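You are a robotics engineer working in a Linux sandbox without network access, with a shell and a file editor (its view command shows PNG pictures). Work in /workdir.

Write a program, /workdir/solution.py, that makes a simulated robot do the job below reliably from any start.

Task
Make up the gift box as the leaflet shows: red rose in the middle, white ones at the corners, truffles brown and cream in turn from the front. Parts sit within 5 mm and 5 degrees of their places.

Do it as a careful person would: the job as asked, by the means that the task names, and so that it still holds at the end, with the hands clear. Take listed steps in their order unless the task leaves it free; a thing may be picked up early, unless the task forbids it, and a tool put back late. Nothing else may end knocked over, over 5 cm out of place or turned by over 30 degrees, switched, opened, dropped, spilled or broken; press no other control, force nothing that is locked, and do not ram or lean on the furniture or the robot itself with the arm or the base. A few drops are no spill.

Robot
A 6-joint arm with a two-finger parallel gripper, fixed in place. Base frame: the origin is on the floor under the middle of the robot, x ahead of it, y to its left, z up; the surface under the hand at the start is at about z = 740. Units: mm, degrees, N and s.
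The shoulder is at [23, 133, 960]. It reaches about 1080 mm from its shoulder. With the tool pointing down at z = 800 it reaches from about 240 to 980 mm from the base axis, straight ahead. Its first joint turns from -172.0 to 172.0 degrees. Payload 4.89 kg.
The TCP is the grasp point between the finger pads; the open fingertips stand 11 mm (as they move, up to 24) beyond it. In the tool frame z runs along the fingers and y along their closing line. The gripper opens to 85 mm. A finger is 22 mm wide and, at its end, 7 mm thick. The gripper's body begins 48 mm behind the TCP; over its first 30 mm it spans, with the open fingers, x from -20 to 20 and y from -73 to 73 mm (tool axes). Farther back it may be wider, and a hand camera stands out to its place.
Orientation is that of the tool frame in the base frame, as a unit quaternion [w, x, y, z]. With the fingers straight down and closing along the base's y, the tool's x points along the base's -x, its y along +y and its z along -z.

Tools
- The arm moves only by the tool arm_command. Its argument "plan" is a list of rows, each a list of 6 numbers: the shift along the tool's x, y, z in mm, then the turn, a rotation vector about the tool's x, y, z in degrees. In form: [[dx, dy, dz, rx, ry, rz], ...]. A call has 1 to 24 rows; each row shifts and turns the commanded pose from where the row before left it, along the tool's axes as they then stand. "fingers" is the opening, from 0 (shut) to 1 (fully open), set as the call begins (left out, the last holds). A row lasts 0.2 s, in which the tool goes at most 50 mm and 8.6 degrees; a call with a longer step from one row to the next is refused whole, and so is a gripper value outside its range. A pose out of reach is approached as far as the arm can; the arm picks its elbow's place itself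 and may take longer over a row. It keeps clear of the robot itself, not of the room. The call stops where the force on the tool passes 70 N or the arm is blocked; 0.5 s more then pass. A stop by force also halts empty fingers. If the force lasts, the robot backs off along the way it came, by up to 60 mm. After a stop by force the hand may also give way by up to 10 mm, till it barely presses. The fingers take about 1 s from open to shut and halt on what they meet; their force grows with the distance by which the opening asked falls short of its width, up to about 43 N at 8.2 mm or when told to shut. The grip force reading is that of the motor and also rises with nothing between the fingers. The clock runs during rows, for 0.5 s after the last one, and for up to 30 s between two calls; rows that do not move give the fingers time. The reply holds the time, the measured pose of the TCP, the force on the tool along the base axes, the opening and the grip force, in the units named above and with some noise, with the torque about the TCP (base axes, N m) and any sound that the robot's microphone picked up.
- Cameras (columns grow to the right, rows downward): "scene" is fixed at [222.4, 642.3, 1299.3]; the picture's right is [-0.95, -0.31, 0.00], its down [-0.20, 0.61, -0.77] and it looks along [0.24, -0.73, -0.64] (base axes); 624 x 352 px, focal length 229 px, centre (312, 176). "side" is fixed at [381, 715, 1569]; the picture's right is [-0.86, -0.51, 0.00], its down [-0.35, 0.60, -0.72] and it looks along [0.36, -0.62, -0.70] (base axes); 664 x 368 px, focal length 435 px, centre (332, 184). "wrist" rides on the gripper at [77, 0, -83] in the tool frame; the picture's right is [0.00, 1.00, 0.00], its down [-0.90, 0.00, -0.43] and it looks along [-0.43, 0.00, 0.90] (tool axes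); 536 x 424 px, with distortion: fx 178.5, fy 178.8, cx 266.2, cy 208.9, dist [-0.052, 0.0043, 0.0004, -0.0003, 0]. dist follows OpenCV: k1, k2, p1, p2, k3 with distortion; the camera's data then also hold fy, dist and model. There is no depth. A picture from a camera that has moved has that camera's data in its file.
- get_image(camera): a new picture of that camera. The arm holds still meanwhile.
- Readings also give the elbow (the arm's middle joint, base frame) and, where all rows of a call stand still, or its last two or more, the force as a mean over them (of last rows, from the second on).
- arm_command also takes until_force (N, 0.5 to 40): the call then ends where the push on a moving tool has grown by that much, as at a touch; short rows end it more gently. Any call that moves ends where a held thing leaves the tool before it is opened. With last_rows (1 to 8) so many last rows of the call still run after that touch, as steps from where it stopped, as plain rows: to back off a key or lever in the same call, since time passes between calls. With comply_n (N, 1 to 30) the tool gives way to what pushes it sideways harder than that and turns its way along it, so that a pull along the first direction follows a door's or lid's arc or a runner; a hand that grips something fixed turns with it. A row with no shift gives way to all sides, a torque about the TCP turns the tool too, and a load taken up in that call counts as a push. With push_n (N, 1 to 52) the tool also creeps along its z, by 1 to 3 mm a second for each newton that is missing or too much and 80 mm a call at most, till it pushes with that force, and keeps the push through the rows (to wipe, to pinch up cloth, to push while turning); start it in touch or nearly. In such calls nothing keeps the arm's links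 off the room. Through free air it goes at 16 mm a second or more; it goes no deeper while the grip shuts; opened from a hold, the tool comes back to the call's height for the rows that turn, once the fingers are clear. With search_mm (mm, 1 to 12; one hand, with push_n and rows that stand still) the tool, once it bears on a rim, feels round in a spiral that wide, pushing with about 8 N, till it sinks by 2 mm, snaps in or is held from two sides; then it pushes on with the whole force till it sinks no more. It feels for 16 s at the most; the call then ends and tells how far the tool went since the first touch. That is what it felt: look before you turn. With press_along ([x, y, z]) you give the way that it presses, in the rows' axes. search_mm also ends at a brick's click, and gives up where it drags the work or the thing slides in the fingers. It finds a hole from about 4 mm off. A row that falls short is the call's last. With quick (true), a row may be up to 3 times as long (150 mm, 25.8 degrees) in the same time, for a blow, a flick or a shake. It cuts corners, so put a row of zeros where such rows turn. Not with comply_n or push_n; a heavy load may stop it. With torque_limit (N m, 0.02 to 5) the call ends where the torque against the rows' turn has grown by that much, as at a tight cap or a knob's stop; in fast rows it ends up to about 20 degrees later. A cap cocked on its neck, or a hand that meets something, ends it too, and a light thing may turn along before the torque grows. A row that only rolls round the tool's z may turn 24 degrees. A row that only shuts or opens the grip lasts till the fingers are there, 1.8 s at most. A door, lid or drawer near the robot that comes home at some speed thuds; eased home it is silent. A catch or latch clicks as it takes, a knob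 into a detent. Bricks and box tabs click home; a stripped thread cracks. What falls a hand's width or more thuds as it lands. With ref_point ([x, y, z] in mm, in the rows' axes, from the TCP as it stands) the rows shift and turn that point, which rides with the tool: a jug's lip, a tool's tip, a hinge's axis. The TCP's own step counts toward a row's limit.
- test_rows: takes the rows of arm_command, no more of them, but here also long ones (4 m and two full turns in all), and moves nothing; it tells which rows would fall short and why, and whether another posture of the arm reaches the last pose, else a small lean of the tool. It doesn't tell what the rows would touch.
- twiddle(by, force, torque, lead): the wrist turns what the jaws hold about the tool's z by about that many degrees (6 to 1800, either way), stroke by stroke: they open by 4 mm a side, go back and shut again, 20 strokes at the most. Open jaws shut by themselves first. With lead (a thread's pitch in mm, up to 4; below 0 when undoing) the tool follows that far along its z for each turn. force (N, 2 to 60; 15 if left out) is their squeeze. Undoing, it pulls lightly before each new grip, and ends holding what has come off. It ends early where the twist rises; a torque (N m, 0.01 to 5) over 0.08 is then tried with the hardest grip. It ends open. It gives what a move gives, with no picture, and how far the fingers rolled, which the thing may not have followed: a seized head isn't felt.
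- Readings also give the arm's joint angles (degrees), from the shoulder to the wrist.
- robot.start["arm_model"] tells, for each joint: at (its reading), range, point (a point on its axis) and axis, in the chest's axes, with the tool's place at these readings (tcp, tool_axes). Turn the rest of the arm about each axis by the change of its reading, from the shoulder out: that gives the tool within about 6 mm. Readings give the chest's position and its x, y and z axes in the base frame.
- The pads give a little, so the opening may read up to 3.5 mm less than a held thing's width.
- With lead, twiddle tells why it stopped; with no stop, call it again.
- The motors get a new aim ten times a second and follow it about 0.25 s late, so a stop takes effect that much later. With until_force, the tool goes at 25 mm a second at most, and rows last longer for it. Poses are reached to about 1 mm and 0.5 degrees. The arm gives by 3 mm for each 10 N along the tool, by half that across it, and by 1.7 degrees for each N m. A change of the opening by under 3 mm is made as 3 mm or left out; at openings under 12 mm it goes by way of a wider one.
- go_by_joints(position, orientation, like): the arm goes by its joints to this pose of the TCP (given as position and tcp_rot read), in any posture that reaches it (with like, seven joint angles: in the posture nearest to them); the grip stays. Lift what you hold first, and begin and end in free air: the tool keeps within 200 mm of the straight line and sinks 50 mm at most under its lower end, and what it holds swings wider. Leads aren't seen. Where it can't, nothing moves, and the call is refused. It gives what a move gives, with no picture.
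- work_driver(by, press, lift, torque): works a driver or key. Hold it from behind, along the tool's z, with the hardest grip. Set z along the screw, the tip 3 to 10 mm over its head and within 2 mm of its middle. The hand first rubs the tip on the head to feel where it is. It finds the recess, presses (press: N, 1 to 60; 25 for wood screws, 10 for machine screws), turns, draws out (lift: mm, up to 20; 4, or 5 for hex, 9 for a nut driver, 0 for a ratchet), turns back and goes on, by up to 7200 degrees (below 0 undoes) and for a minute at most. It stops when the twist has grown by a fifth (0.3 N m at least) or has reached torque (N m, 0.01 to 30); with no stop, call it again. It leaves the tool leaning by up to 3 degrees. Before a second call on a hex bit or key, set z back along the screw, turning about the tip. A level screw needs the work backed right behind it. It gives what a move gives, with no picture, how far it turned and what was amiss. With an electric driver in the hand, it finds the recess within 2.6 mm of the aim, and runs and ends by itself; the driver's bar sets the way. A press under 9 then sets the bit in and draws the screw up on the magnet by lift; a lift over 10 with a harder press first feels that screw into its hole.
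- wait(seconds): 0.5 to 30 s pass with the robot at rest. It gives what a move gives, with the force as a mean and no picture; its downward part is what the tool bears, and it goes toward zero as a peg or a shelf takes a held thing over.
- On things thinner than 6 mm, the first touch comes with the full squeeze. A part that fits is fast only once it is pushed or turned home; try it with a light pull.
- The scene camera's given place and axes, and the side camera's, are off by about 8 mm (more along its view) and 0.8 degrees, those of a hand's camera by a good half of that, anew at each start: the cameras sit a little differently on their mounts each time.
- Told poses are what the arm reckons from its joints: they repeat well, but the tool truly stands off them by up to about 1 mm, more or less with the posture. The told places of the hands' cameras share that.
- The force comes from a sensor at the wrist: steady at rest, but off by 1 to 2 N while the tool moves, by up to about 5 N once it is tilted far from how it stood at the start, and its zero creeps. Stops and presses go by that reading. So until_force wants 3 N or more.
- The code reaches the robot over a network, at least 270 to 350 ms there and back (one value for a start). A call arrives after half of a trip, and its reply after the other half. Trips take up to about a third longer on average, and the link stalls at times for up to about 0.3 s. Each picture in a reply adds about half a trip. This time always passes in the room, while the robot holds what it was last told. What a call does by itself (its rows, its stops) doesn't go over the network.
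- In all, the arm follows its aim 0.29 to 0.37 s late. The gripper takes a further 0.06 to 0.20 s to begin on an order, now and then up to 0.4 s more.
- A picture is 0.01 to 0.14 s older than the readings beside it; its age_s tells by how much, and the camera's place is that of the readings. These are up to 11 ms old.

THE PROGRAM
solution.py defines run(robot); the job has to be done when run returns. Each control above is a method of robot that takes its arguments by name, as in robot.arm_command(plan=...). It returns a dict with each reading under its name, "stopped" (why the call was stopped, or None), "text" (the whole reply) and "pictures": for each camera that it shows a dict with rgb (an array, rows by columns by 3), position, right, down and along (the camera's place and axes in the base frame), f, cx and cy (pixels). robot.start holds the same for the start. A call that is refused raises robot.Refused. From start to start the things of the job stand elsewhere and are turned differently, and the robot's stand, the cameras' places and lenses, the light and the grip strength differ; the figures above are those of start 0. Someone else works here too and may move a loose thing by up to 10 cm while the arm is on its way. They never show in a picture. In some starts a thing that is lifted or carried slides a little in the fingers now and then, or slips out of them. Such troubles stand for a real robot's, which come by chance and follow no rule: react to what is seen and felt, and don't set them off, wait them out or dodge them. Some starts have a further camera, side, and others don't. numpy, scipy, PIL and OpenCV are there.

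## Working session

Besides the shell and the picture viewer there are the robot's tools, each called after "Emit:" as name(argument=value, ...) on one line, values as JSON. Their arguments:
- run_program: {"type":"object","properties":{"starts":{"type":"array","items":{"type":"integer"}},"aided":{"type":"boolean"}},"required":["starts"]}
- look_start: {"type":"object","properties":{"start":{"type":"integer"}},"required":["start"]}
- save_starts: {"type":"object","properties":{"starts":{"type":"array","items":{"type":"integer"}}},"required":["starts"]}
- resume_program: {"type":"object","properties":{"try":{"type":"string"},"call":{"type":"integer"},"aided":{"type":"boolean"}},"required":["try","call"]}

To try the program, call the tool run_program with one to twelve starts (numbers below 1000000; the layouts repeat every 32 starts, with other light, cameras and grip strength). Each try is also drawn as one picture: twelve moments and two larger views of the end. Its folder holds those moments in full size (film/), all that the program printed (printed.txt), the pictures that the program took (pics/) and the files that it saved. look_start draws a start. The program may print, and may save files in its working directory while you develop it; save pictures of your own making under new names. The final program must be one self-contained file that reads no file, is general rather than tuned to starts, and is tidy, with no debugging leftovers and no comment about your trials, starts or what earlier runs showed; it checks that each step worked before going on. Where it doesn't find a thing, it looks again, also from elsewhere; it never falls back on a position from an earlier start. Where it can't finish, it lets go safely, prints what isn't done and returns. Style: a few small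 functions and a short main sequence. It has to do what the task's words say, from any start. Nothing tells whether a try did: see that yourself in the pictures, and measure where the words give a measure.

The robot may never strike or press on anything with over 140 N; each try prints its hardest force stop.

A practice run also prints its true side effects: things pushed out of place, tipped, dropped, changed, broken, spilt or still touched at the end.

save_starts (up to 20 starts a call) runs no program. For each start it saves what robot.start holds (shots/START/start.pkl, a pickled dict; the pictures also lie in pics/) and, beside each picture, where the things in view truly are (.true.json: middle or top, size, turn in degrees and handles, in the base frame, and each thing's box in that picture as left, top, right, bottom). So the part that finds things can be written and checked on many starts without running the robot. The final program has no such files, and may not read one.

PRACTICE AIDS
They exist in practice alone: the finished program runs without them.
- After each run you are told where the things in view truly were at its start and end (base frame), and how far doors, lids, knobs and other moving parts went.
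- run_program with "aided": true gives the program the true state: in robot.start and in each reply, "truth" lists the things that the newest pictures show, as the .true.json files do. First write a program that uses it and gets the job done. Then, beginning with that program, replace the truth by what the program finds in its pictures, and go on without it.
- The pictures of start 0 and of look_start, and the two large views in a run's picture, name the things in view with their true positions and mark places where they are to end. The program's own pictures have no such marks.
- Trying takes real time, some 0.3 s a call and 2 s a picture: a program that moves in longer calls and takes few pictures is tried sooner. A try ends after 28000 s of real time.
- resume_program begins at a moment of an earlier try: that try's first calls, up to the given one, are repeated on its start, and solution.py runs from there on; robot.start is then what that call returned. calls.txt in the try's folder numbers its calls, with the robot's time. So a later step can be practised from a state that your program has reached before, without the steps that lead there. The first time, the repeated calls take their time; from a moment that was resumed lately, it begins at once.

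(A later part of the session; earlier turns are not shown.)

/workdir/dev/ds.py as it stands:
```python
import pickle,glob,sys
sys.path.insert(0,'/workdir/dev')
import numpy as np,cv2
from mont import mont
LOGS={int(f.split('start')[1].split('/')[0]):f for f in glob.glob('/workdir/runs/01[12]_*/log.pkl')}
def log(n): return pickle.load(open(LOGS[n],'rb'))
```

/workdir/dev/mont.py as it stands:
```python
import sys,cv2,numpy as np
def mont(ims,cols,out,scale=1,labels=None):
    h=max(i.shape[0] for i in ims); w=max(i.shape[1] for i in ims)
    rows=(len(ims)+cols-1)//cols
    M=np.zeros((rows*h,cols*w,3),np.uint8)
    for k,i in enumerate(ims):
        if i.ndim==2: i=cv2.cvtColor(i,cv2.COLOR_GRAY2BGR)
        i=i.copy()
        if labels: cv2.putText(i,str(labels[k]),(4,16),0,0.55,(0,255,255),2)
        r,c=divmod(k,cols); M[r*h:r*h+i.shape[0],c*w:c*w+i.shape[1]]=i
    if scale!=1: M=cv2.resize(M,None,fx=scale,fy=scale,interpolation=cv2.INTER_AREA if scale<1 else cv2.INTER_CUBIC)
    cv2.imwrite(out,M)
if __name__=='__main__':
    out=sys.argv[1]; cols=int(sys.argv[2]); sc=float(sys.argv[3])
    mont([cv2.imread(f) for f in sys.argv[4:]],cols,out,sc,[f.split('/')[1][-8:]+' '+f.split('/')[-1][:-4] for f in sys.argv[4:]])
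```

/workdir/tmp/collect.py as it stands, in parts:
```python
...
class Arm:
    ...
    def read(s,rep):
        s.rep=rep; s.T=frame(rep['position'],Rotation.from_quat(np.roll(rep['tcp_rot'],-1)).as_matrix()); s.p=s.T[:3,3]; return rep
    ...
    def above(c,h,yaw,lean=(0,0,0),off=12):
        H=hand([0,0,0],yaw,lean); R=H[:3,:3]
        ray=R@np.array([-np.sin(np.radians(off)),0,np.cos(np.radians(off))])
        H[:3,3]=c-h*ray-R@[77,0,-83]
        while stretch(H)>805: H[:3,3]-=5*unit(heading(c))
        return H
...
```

View /workdir/tmp/a.png

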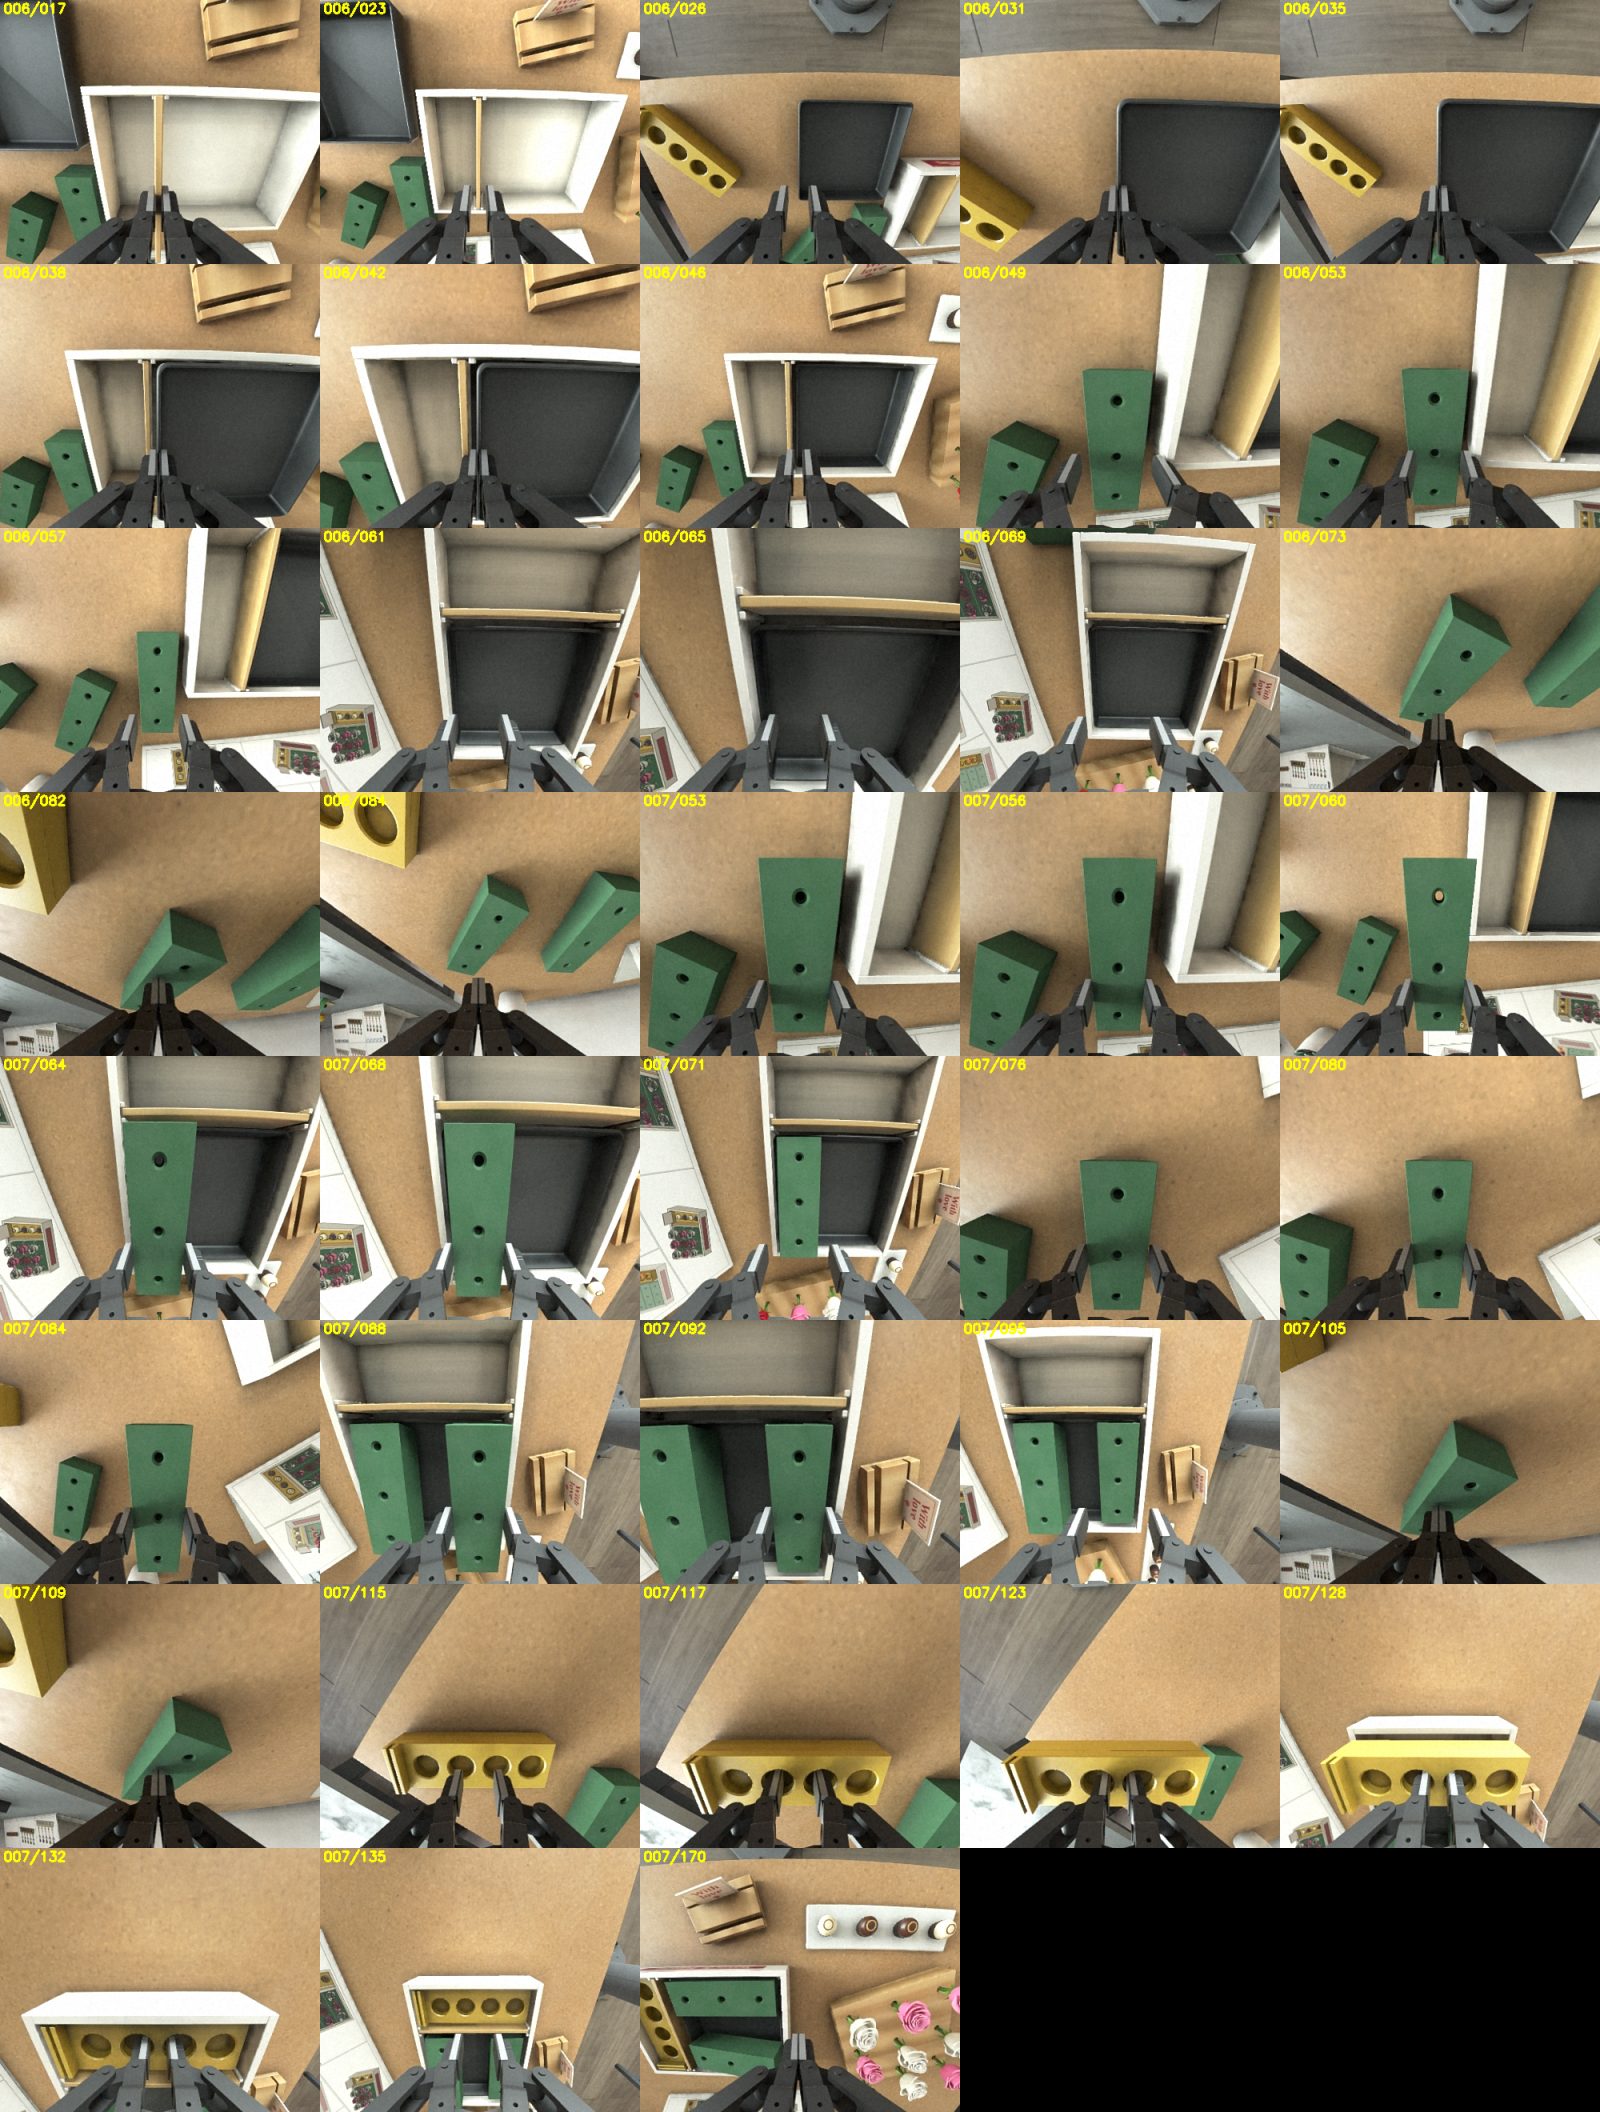

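View /workdir/tmp/b.png

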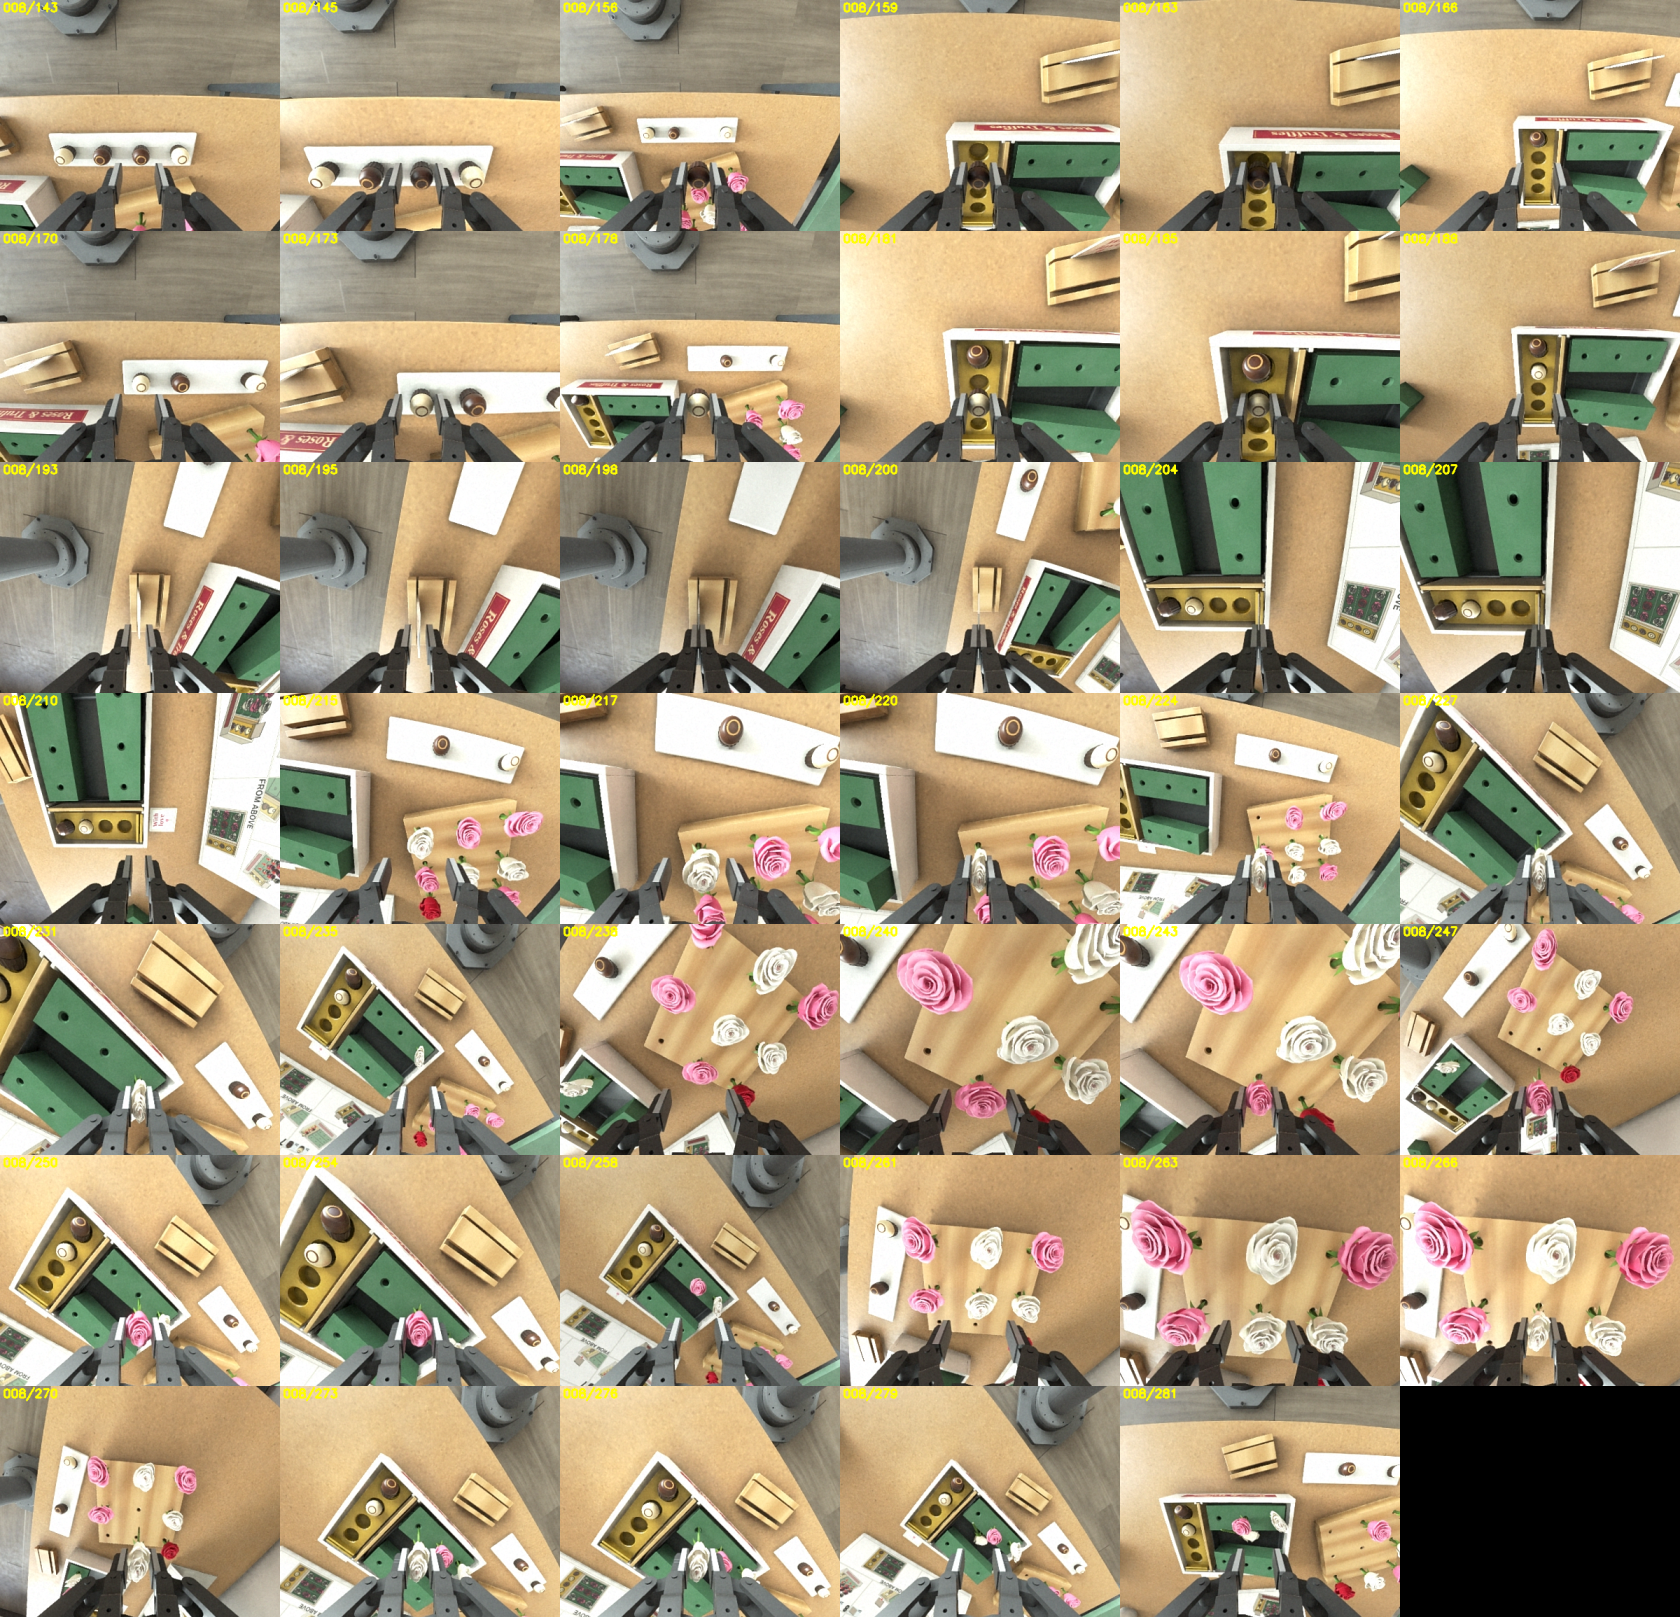

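```bash
cd /workdir; cat > src/p1_geometry.py <<'E'
from dataclasses import dataclass, replace

import cv2
import numpy as np
from scipy import ndimage
from scipy.optimize import least_squares
from scipy.spatial.transform import Rotation

# ---------------------------------------------------------------- geometry (mm, degrees)

X, Y, UP = np.eye(3)
TABLE = 740
inv = np.linalg.inv
norm = np.linalg.norm


def rot(vector):
    return Rotation.from_rotvec(vector, degrees=True).as_matrix()


def rotvec(matrix):
    return Rotation.from_matrix(matrix).as_rotvec(degrees=True)


def unit(angle):
    return np.array([np.cos(np.radians(angle)), np.sin(np.radians(angle)), 0])


def heading(vector):
    return np.degrees(np.arctan2(vector[1], vector[0]))


def wrap(angle, period=360):
    return (angle + period / 2) % period - period / 2


def frame(position=(0, 0, 0), axes=np.eye(3)):
    pose = np.eye(4)
    pose[:3, :3], pose[:3, 3] = axes, position
    return pose


def flat(x=0, y=0, z=0, yaw=0):
    return frame((x, y, z), rot(UP * yaw))


def nudge(six):
    return frame(six[:3], rot(six[3:]))


def at(pose):
    return pose[:3, 3]


def yaw_of(pose):
    return heading(pose[:3, 0])


def carry(pose, points):
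    return np.asarray(points, float) @ pose[:3, :3].T + at(pose)


def apart(a, b):
    """Distance of two points, seen from above."""
    return norm(np.subtract(a[:2], b[:2]))


E
cat > src/p2_vision.py <<'E'
# ---------------------------------------------------------------- vision

# Ranges of mean log brightness, log(red / green) and log(green / blue).
COLOURS = {
    'white': ((4.75, -.11, -.10), (9, .11, .19)),
    'black': ((0, -.22, -.18), (4.65, .10, .16)),
    'green': ((3.2, -.80, .10), (5.0, -.25, .60)),
    'gold': ((4.0, -.02, .56), (9, .32, 1.5)),
    'wood': ((4.7, .00, .17), (9, .27, .58)),
    'cream': ((4.3, -.04, .08), (9, .22, .45)),
    'brown': ((2.8, .20, .00), (4.75, .80, .55)),
    'pink': ((4.2, .20, -.60), (9, .95, .02)),
    'red': ((3.0, .95, -.80), (9, 3.0, .50)),
}


def coloured(rgb, name):
    log = np.log(np.maximum(rgb, 0) + 4)
    tone = np.stack([log.mean(-1), log[..., 0] - log[..., 1], log[..., 1] - log[..., 2]], -1)
    low, high = COLOURS[name]
    return ((tone > low) & (tone < high)).all(-1)


def fingertip(gap):
    """How far the fingertips stand beyond the TCP."""
    return np.interp(gap, [0, 25, 40, 55, 70, 85], [24.3, 24.1, 22.8, 20.2, 16.6, 11.1])


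class View:
    """One picture of the wrist camera, with the hand's pose and opening."""

    def __init__(self, picture, tool, gap, mount):
        self.rgb = cv2.GaussianBlur(picture['rgb'].astype(np.float32), (0, 0), .6)
        axes = rot(rotvec(np.array([picture[k] for k in ('right', 'down', 'along')]).T))
        self.told = frame(picture['position'], axes)
        self.pose, self.tool, self.gap = self.told @ mount, tool, gap
        self.focal = np.array([picture['f'], picture['fy']])
        self.middle = np.array([picture['cx'], picture['cy']])
        self.dist = picture['dist']

    def project(self, points):
        local = carry(inv(self.pose), points)
        xy = np.clip(local[..., :2] / np.maximum(local[..., 2:], 1), -3, 3)
        k1, k2, p1, p2, k3 = self.dist
        r2 = (xy ** 2).sum(-1, keepdims=True)
        scale = 1 + r2 * (k1 + r2 * (k2 + r2 * k3)) + 2 * (p1 * xy[..., 1:] + p2 * xy[..., :1])
        return (xy * scale + r2 * [p2, p1]) * self.focal + self.middle

    def pixels(self, uv):
        flat_uv = uv.reshape(len(uv), -1, 2).astype(np.float32)
        rgb = cv2.remap(self.rgb, flat_uv, None, cv2.INTER_CUBIC, borderMode=cv2.BORDER_REPLICATE)
        return rgb.reshape(*uv.shape[:-1], 3)

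    def colours(self, points):
        return self.pixels(self.project(points))

    def sees(self, points):
        """Which points lie in the picture and aren't behind the gripper."""
        uv = self.project(points)
        inside = ((uv > 3) & (uv < np.array(self.rgb.shape[1::-1]) - 4)).all(-1)
        eye = at(inv(self.tool) @ self.pose)
        ray = carry(inv(self.tool), points) - eye
        share = (12 - eye[0]) / np.minimum(ray[..., 0], -1e-3)
        y, z = eye[1] + share * ray[..., 1], eye[2] + share * ray[..., 2]
        between = (abs(y) * 1.3 < self.gap / 2 - 1) & (z > -20)
        return inside & ((z > fingertip(self.gap) + 3) | between | (share > 1))

    def top_view(self, plane, radius, grain):
        """The picture laid onto a square of a plane: colours, and which of them are seen."""
        steps = np.arange(-round(radius / grain), round(radius / grain) + 1) * grain
        x, y = np.meshgrid(steps, steps)
        points = carry(plane, np.stack([x, y, 0 * x], -1))
        return self.colours(points), self.sees(points)


def rectangle(width, depth, z, wall=0, way=1, centre=(0, 0), corner=3):
    """Edge probes (point, normal, height of the wall below); way -1 gives an opening."""
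    probes = []
    for normal, half, span in ((X, width, depth), (-X, width, depth), (Y, depth, width), (-Y, depth, width)):
        run = max(span / 2 - corner, .3)
        for t in np.linspace(-run, run, max(int(span / 6), 3)):
            probes.append([*(normal * half / 2 + np.cross(UP, normal) * t + [*centre, z]), *normal * way, wall])
    return np.array(probes)


def circle(diameter, z, way=1, centre=(0, 0), count=12):
    normals = [unit(360 * i / count) for i in range(count)]
    return np.array([[*(n * diameter / 2 + [*centre, z]), *n * way, 0] for n in normals])


@dataclass
class Shape:
    """A thing's edges, with its origin under its middle. `channel` is higher on it than beside it."""
    name: str
    edges: np.ndarray
    top: float
    channel: tuple
    colour: str
    period: int = 180
    inset: float = 4
    grain: float = 3
    enough: float = .5

    def __post_init__(self):
        self.radius = norm(self.edges[:, :2], axis=1).max()
        self.patches = self.edges[:, :3] - self.inset * self.edges[:, 3:6]


def outline(view, shape, pose):
    """The probes as the camera sees them: a wall that faces it ends at its foot."""
    points, normals = shape.edges[:, :3].copy(), shape.edges[:, 3:6]
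    facing = ((at(inv(pose) @ view.pose) - points) * normals).sum(1) > 0
    points[:, 2] -= shape.edges[:, 6] * facing
    return points, normals


def trace(view, shape, pose, window):
    """Finds the edge near each probe: the probes, their edge pixels, the edges' normals, their strength."""
    points, normals = outline(view, shape, pose)
    seen = view.sees(carry(pose, points))
    points, normals = points[seen], normals[seen]
    if len(points) < 4:
        return points, np.zeros((len(points), 2)), np.zeros((len(points), 2)), np.zeros(len(points))
    uv = view.project(carry(pose, points))
    along = view.project(carry(pose, points + .5 * np.cross(UP, normals))) - uv
    along /= norm(along, axis=1, keepdims=True) + 1e-9
    across = along[:, ::-1] * [1, -1]
    across *= np.sign(((view.project(carry(pose, points + .5 * normals)) - uv) * across).sum(1, keepdims=True))
    steps = np.arange(-window - 1, window + 1.01, .25)
    line = uv[:, None] + steps[:, None] * across[:, None]
    profile = sum(view.pixels(line + k * along[:, None]) for k in (-.8, 0, .8)) @ shape.channel / 3
    fall, steps = profile[:, :-6] - profile[:, 6:], steps[3:-3]
    best = (fall * (1 - .3 * (steps / window) ** 2))[:, 1:-1].argmax(1) + 1
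    a, b, c = (fall[np.arange(len(fall)), best + k] for k in (-1, 0, 1))
    offset = steps[best] + .25 * np.clip((c - a) / np.maximum(4 * b - 2 * a - 2 * c, 1e-6), -2, 2)
    return points, uv + offset[:, None] * across, across, np.clip(b / 6 - .4, 0, 1)


def misfit(view, pose, traced):
    points, uv, across, _ = traced
    return ((view.project(carry(pose, points)) - uv) * across).sum(1)


ON_TABLE = np.array([30, 30, 0, 0, 0, 20.])


def fit(view, shape, pose, slack=ON_TABLE, windows=(4, 2.5, 1.5)):
    """Lays a shape's edges on the picture; slack says how freely each of its six axes may give.
    Returns the pose, and the share of edges that bear it out."""
    free, change = np.diag(slack)[slack > 0], np.zeros((slack > 0).sum())
    for window in windows:
        traced = trace(view, shape, pose @ nudge(change @ free), window)
        if len(traced[0]) < len(shape.edges) / 5:
            return pose, 0.
        change = least_squares(lambda q: np.r_[misfit(view, pose @ nudge(q @ free), traced) * traced[3], q],
                               change, loss='cauchy', f_scale=window / 4, max_nfev=8).x
    pose = pose @ nudge(change @ free)
    patches = carry(pose, shape.patches)
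    tinted = coloured(view.colours(patches), shape.colour)[view.sees(patches)]
    agreeing = (abs(misfit(view, pose, traced)) < .9) @ traced[3] / max(len(traced[0]), len(shape.edges) * .45)
    return pose, agreeing * min(1, 1.5 * tinted.sum() / max(len(tinted), 1))


def search(view, shape, centre, radius, yaws=None, count=4):
    """Fitted poses of a shape within radius of a point, with their support, the best first."""
    grain, half = shape.grain, int(shape.radius / shape.grain) + 2
    cells = round(radius / grain)
    rgb, seen = view.top_view(frame(centre + UP * shape.top), (cells + half) * grain, grain)
    slope = -np.dstack(np.gradient(cv2.GaussianBlur(rgb @ np.float32(shape.channel), (0, 0), .6))[::-1])
    slope *= (seen / (norm(slope, axis=2) + 2.5))[..., None]
    tint = (coloured(rgb, shape.colour) & seen).astype(np.float32)
    if yaws is None:
        yaws = np.arange(0, shape.period, max(2.5, 90 * grain / shape.radius))
    scores = []
    for yaw in yaws:
        turn = rot(UP * yaw)[:2].T
        normals, patches = np.zeros((2 * half + 1,) * 2 + (2,), np.float32), np.zeros((2 * half + 1,) * 2, np.float32)
        for kernel, points, values in ((normals, shape.edges[:, :3], shape.edges[:, 3:6] @ turn), (patches, shape.patches, 1)):
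            np.add.at(kernel, tuple((points @ turn / grain + half).round().astype(int).T[::-1]), values)
        scores.append(cv2.matchTemplate(slope, normals, cv2.TM_CCORR) * cv2.matchTemplate(tint, patches, cv2.TM_CCORR))
    scores = np.array(scores) / len(shape.edges) ** 2
    best, found = scores.max(0), []
    rows, columns = np.nonzero((best == ndimage.maximum_filter(best, 5)) & (best > .04))
    for i in np.argsort(-best[rows, columns])[:count]:
        offset = np.array([columns[i] - cells, rows[i] - cells, 0]) * grain
        found.append(fit(view, shape, flat(*centre + offset, yaws[scores[:, rows[i], columns[i]].argmax()])))
    return sorted(found, key=lambda f: -f[1])


E
cat > src/p3_parts.py <<'E'
# ---------------------------------------------------------------- the parts

WELLS = (-66, -27.2, 11.7, 50.5)
HOLES = (-56, 0, 56)

BOX = Shape('box', np.vstack([rectangle(268, 194, 60, wall=60), rectangle(252, 178, 60, way=-1)[::2]]),
            60, (0, 0, 1), 'white')
DIVIDER = Shape('divider', rectangle(6, 175, 50), 50, (0, 1, 0), 'wood', inset=3, grain=2)
LINER = Shape('liner', rectangle(168, 174, 36, wall=36, corner=9), 36, (-.5, -.5, 0), 'black')
BAR = Shape('foam bar', np.vstack([rectangle(159, 54, 44, wall=44)] + [circle(10, 44, -1, (x, 0), 8) for x in HOLES]),
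            44, (-.8, 1, -.2), 'green')
INSERT = Shape('insert', np.vstack([rectangle(57, 174, 38, wall=38)] + [circle(29, 38, -1, (0, y)) for y in WELLS]),
               38, (0, 1, -1), 'gold', period=360)
PLATE = Shape('plate', rectangle(230, 56, 4), 4, (0, 0, 1), 'white')


E
cat > dev/lib.py <<'E'
import sys,glob,pickle,time
sys.path.insert(0,'/workdir/dev')
for f in sorted(glob.glob('/workdir/src/p[0-9]_*.py')): exec(compile(open(f).read(),f,'exec'))
from ds import LOGS,log,mont
np.set_printoptions(precision=2,suppress=True,linewidth=160)
def tpose(t): return flat(*t['centre'][:2],t['foot_top_z'][0],t['yaw'])
def draw(view,shape,pose,im=None,s=2,col=(0,255,255)):
    if im is None: im=cv2.resize(view.rgb[...,::-1].clip(0,255).astype(np.uint8),None,fx=s,fy=s,interpolation=cv2.INTER_CUBIC)
    if shape is None: return im
    P=carry(pose,outline(view,shape,pose)[0]); ok=view.sees(P)
    for u,o in zip(view.project(P),ok): cv2.circle(im,tuple(((u+.5)*s-.5).round().astype(int)),1,col if o else (255,0,0),-1)
    return im
E
cat > tmp/t2.py <<'E'
exec(open('dev/lib.py').read())
for n in sorted(LOGS):
    L=log(n); V=[View(l[3],l[1],l[2],np.eye(4)) for l in L[:6]]
    tr=L[3][4]
    for S,key in ((BOX,'box'),(DIVIDER,'divider'),(LINER,'liner'),(BAR,'foam'),(INSERT,'insert')):
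        t0=time.time(); out=[]
        for i,v in enumerate(V):
            c=np.array([*at(v.pose)[:2],746 if S is DIVIDER else 740])
            if i==0: c=c+280*unit(heading(c))
            for pose,s in search(v,S,c,300):
                T=[tpose(t) for l in L[:6] for t in l[4] if key in t['name']]
                t=min(T,key=lambda t:apart(at(t),at(pose))); d=apart(at(t),at(pose)); a=wrap(yaw_of(pose)-yaw_of(t),S.period)
                if s>.3: out.append(f"{i}:{s:.2f}"+('' if d<15 and abs(a)<6 else f'!({d:.0f},{a:.0f})'))
        print(n,key,'%.1fs'%(time.time()-t0),*out)
E
python3 tmp/t2.py
```

```text
34 box 3.3s 2:0.77 2:0.74!(55,-89) 3:0.72 3:0.52!(44,1) 3:0.48!(54,-89) 3:0.40!(52,-90) 4:0.82 4:0.61!(56,-89) 4:0.61!(56,-90) 4:0.58!(56,-89)
34 divider 4.1s 0:0.48!(160,-9) 0:0.48!(176,-9) 0:0.45!(250,-9) 0:0.40!(265,-2) 1:0.51!(355,-9) 1:0.49!(287,-9) 1:0.48!(251,-9) 1:0.47!(273,-9) 2:0.50!(155,-9) 2:0.49!(139,-9) 2:0.49!(165,-9) 2:0.47!(202,-9) 3:0.63 3:0.55 3:0.52!(20,-0) 3:0.47!(146,-9) 4:0.53!(267,-9) 4:0.51!(244,-9) 4:0.50!(279,-9) 4:0.48!(250,-9) 5:0.54!(635,81) 5:0.54!(641,81) 5:0.53!(637,81) 5:0.52!(644,81)
34 liner 2.9s 4:0.52!(5,-90) 4:0.47!(12,-90) 4:0.46!(22,90) 5:0.75!(0,90) 5:0.75!(0,90)
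34 foam 2.1s 3:0.60 4:0.72 4:0.66 4:0.64 4:0.49!(29,1) 5:0.62
34 insert 4.0s 4:0.60 4:0.54!(13,180) 4:0.51!(26,180) 4:0.49!(41,-0) 5:0.86 5:0.74!(16,180) 5:0.70!(23,180) 5:0.68!(39,-0)
40 box 3.3s 0:0.58 0:0.41!(27,0) 0:0.36!(26,-90) 0:0.35!(40,0) 2:0.75 2:0.49!(309,-89) 3:0.69 3:0.49!(45,0) 3:0.48!(54,-90) 3:0.47!(28,-0) 4:0.87 4:0.58!(57,-90) 4:0.46!(36,2)
40 divider 4.0s 0:0.93!(129,24) 0:0.93!(131,24) 0:0.93 0:0.90!(200,24) 1:0.55!(440,24) 1:0.55!(594,-66) 1:0.53!(595,-66) 1:0.53!(517,24) 2:0.58!(221,24) 2:0.55!(235,24) 2:0.52!(260,24) 2:0.52!(258,24) 3:0.91 3:0.77!(24,0) 3:0.75!(25,0) 3:0.54!(126,24) 4:0.62!(186,24) 4:0.61!(208,24) 4:0.56!(167,24) 4:0.54!(139,24) 5:0.54!(318,24) 5:0.54!(332,24) 5:0.53!(343,24) 5:0.51!(654,-66)
40 liner 2.6s 0:0.42!(570,-19) 3:0.43!(302,78) 3:0.37!(369,-19) 3:0.34!(287,-19) 4:0.66 4:0.57!(23,89) 4:0.38!(23,-0) 4:0.33!(36,-0) 5:0.92!(2,90) 5:0.33!(230,71) 5:0.33!(230,-19)
40 foam 2.1s 0:0.36!(903,-2) 0:0.31!(912,-3) 4:0.82 4:0.76 4:0.73 4:0.40!(30,-0) 5:0.74 5:0.44!(62,-0)
40 insert 4.0s 5:0.89 5:0.83!(16,180) 5:0.68!(23,180) 5:0.66!(38,-0)
41 box 3.4s 0:0.90 0:0.60!(47,0) 0:0.48!(37,0) 0:0.48!(49,-90) 3:0.62 3:0.51!(18,-0) 3:0.40!(29,-0) 3:0.40!(52,-0) 4:0.78
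41 divider 4.4s 0:0.84 0:0.60!(110,-14) 0:0.53!(252,2) 0:0.53!(239,2) 1:0.55!(595,76) 1:0.52!(406,-88) 1:0.49!(390,-88) 1:0.43!(376,-88) 2:0.58!(82,1) 2:0.58!(205,-14) 2:0.55!(250,-14) 2:0.52!(231,-14) 3:1.00 3:0.89 3:0.84!(28,1) 3:0.84!(28,1) 4:0.59!(164,-14) 4:0.58!(117,-14) 4:0.57!(96,-14) 4:0.57!(147,-14) 5:0.85!(546,66) 5:0.82!(547,66) 5:0.81!(547,66) 5:0.72!(540,66)
41 liner 2.9s 0:0.78!(8,-89) 0:0.75!(8,-89) 0:0.69 0:0.51!(34,-90) 4:0.77 4:0.40!(28,-90) 4:0.32!(19,0) 5:0.80 5:0.80 5:0.52!(34,0)
41 foam 2.1s 0:0.68 0:0.35!(27,-1) 0:0.32!(62,-1) 3:0.94 3:0.51!(30,-0) 3:0.50!(28,0) 3:0.47!(58,-0) 4:0.93 4:0.93 4:0.93 4:0.51!(30,0)
41 insert 4.0s 4:0.92 4:0.72!(18,-180) 4:0.47!(40,0) 4:0.39!(55,-179) 5:0.95 5:0.81!(15,-180) 5:0.67!(26,-180) 5:0.63!(41,0)
47 box 3.6s 0:0.65 0:0.50!(45,89) 0:0.49!(49,90) 0:0.37!(58,90) 2:0.34!(242,90) 3:0.45!(49,90) 3:0.43!(75,88) 3:0.41 3:0.40!(51,89) 4:0.67!(55,-90) 4:0.56
47 divider 4.5s 0:0.95!(215,-13) 0:0.92!(187,-13) 0:0.92!(171,-13) 0:0.92!(183,-13) 1:0.61!(335,-25) 1:0.52!(287,-14) 1:0.51!(280,-14) 1:0.50!(307,-14) 2:0.59!(226,66) 2:0.56!(270,-14) 2:0.55!(231,-14) 2:0.53!(255,-14) 3:0.95 3:0.82!(20,-0) 3:0.68!(49,-0) 3:0.68!(57,-0) 4:0.55!(271,-14) 4:0.55!(272,-14) 4:0.54!(291,-14) 4:0.53!(265,-14) 5:0.54!(643,77) 5:0.53!(641,77) 5:0.53!(641,77) 5:0.52!(644,77)
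47 liner 2.9s 0:0.46!(5,90) 0:0.46!(5,90) 0:0.34!(14,-90) 0:0.33!(16,90) 4:0.57!(10,90) 4:0.54!(7,90) 4:0.52!(18,90) 4:0.36!(27,90) 5:0.42!(3,90)
47 foam 2.1s 0:0.44 0:0.42 0:0.33!(19,-4) 3:0.68 3:0.41!(60,-0) 3:0.37!(50,-0) 4:0.72 4:0.66 4:0.56 4:0.50 5:0.48!(64,-88) 5:0.44!(61,89)
47 insert 4.1s 0:0.44!(102,-179) 4:0.54 4:0.51!(22,178) 4:0.46!(45,-1) 4:0.46!(61,179) 5:0.83 5:0.60!(40,-0) 5:0.58!(22,-180) 5:0.55!(55,180)
53 box 3.2s 0:0.89 0:0.67 0:0.57!(39,-0) 0:0.47!(20,-0) 2:0.96 2:0.86!(54,90) 3:0.93 3:0.72!(30,-0) 3:0.62!(35,-0) 3:0.56!(56,-0) 4:0.83 4:0.57!(57,90) 4:0.50!(321,-8)
53 divider 4.3s 0:0.51!(239,3) 0:0.51!(201,3) 0:0.49!(227,3) 0:0.49!(273,3) 1:0.56!(641,-87) 1:0.55!(644,-87) 1:0.54!(643,-87) 1:0.50!(464,3) 2:1.00 2:0.82!(24,0) 2:0.53!(395,3) 2:0.52!(362,3) 3:1.00 3:0.86 3:0.73!(51,1) 3:0.72!(44,1) 4:0.54!(217,3) 4:0.53!(197,4) 4:0.51!(239,3) 4:0.51!(238,3) 5:0.50!(609,-87) 5:0.49!(606,-87) 5:0.49!(604,-87) 5:0.48!(610,-87)
53 liner 3.0s 0:0.81!(15,-89) 0:0.60!(25,-90) 0:0.56 0:0.38!(58,-89) 3:0.54!(18,1) 3:0.54!(18,1) 3:0.32!(54,-0) 4:0.72 4:0.54!(24,1) 4:0.51!(21,4) 4:0.48!(34,1)
53 foam 2.2s 0:0.80 0:0.76 0:0.75 0:0.62 4:0.95 4:0.88 4:0.52!(30,0) 4:0.50!(27,1) 5:0.90 5:0.83 5:0.51!(28,1) 5:0.44!(56,-0)
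53 insert 4.2s 0:0.71 0:0.65!(14,-180) 0:0.52!(41,-1) 0:0.51!(26,180) 4:0.94 4:0.82!(14,-180) 4:0.68!(24,-180) 4:0.60!(40,0) 5:0.93 5:0.82!(15,-179) 5:0.70!(24,-179) 5:0.64!(39,1)
56 box 3.4s 0:0.94 0:0.57!(24,-0) 0:0.56!(34,0) 0:0.49!(54,-90) 2:0.98 2:0.85!(58,-90) 2:0.32!(275,-5) 3:0.92 3:0.61!(33,0) 3:0.58!(34,0) 3:0.48!(59,-0) 4:0.99 4:0.67!(49,90) 4:0.57!(35,-0) 4:0.53!(58,90)
56 divider 4.1s 0:0.80!(44,-0) 0:0.60!(285,86) 0:0.59!(285,86) 0:0.59!(284,86) 1:0.52!(594,-19) 1:0.51!(514,-19) 1:0.51!(448,-19) 1:0.51!(449,-19) 2:0.84 2:0.81 2:0.65!(36,-0) 2:0.62!(54,-0) 3:0.75!(37,-0) 3:0.58!(308,85) 3:0.58!(308,85) 3:0.56!(320,86) 4:0.46!(397,68) 5:0.52!(458,68) 5:0.51!(603,71) 5:0.51!(634,71) 5:0.49!(596,71)
56 liner 2.8s 0:0.60 0:0.44!(16,-1) 0:0.38!(48,-90) 1:0.45!(886,90) 1:0.39!(866,89) 1:0.31!(864,90) 3:0.62!(6,89) 3:0.46 3:0.45 4:0.70 5:0.91 5:0.84 5:0.73 5:0.48!(19,90)
56 foam 2.1s 0:0.94 0:0.93 0:0.92 0:0.78 3:1.00 4:0.91 4:0.88 4:0.50!(21,-0) 4:0.48!(24,0) 5:0.91 5:0.89 5:0.45!(52,-0) 5:0.43!(60,-0)
56 insert 4.0s 5:0.89 5:0.88!(21,180) 5:0.75!(17,180) 5:0.63!(59,180)
60 box 3.1s 0:0.57!(39,-90) 0:0.44!(63,-0) 0:0.35!(30,89) 0:0.34!(57,87) 1:0.40!(408,-52) 1:0.36!(400,-52) 3:0.94 3:0.71!(27,-0) 3:0.63!(48,-0) 3:0.51!(56,90) 4:1.00 4:0.88!(57,90) 4:0.61!(34,-0) 4:0.41!(73,90)
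60 divider 3.5s 0:0.94!(152,12) 0:0.94!(174,12) 0:0.92!(270,12) 0:0.91!(221,12) 1:0.61!(630,-78) 1:0.60!(613,-78) 1:0.59!(615,-78) 1:0.55!(614,-78) 2:0.55!(236,11) 2:0.55!(322,11) 2:0.54!(217,11) 2:0.53!(217,11) 3:1.00 3:0.90 3:0.83!(21,-1) 3:0.78!(28,-1) 4:0.58!(305,12) 4:0.56!(291,11) 4:0.55!(297,12) 4:0.54!(268,11) 5:0.60!(340,12) 5:0.58!(387,12) 5:0.54!(642,-78) 5:0.52!(633,-78)
60 liner 2.7s 4:0.83 4:0.44!(41,89) 4:0.43!(64,-90) 4:0.39!(47,90) 5:0.63!(11,90) 5:0.43 5:0.31!(38,-1)
60 foam 2.0s 3:0.97 3:0.45!(54,-0) 3:0.44 3:0.42!(27,-0) 4:0.91 4:0.89 4:0.85 4:0.39!(59,-1)
60 insert 4.1s 4:0.68 4:0.54!(14,179) 4:0.39!(36,-1) 5:0.96 5:0.88!(13,179) 5:0.69!(28,179) 5:0.68!(42,-1)
61 box 3.1s 3:0.55 3:0.44!(56,-90) 3:0.38!(28,-0) 3:0.37!(46,0) 4:0.97 4:0.77!(58,-90) 4:0.51!(63,-90) 4:0.36!(87,0)
61 divider 3.8s 0:0.79!(486,9) 0:0.70!(441,9) 0:0.69!(392,9) 0:0.66!(327,9) 1:0.51!(641,-81) 1:0.50!(416,-71) 1:0.50!(421,-71) 1:0.47!(408,-71) 2:0.53!(100,9) 2:0.52!(119,9) 2:0.51!(129,9) 2:0.50!(112,9) 3:1.00 3:0.84!(19,0) 3:0.82!(17,0) 3:0.76!(29,-0) 4:0.53!(220,9) 4:0.52!(256,9) 4:0.51!(231,9) 4:0.51!(245,9) 5:0.56!(297,9) 5:0.54!(619,-81) 5:0.54!(612,-81) 5:0.52!(528,9)
61 liner 2.8s 4:0.68!(26,-90) 4:0.56!(15,90) 4:0.41 5:0.69
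61 foam 2.1s 3:0.52 3:0.40!(58,2) 3:0.30!(53,0) 4:0.69 4:0.67 4:0.66 4:0.63 5:0.86 5:0.56!(24,-0) 5:0.38!(58,0)
61 insert 4.1s 4:0.83 4:0.60!(24,-180) 4:0.56!(40,1) 4:0.33!(78,0) 5:0.81 5:0.64!(19,179) 5:0.63!(34,-1) 5:0.60!(43,0)
```

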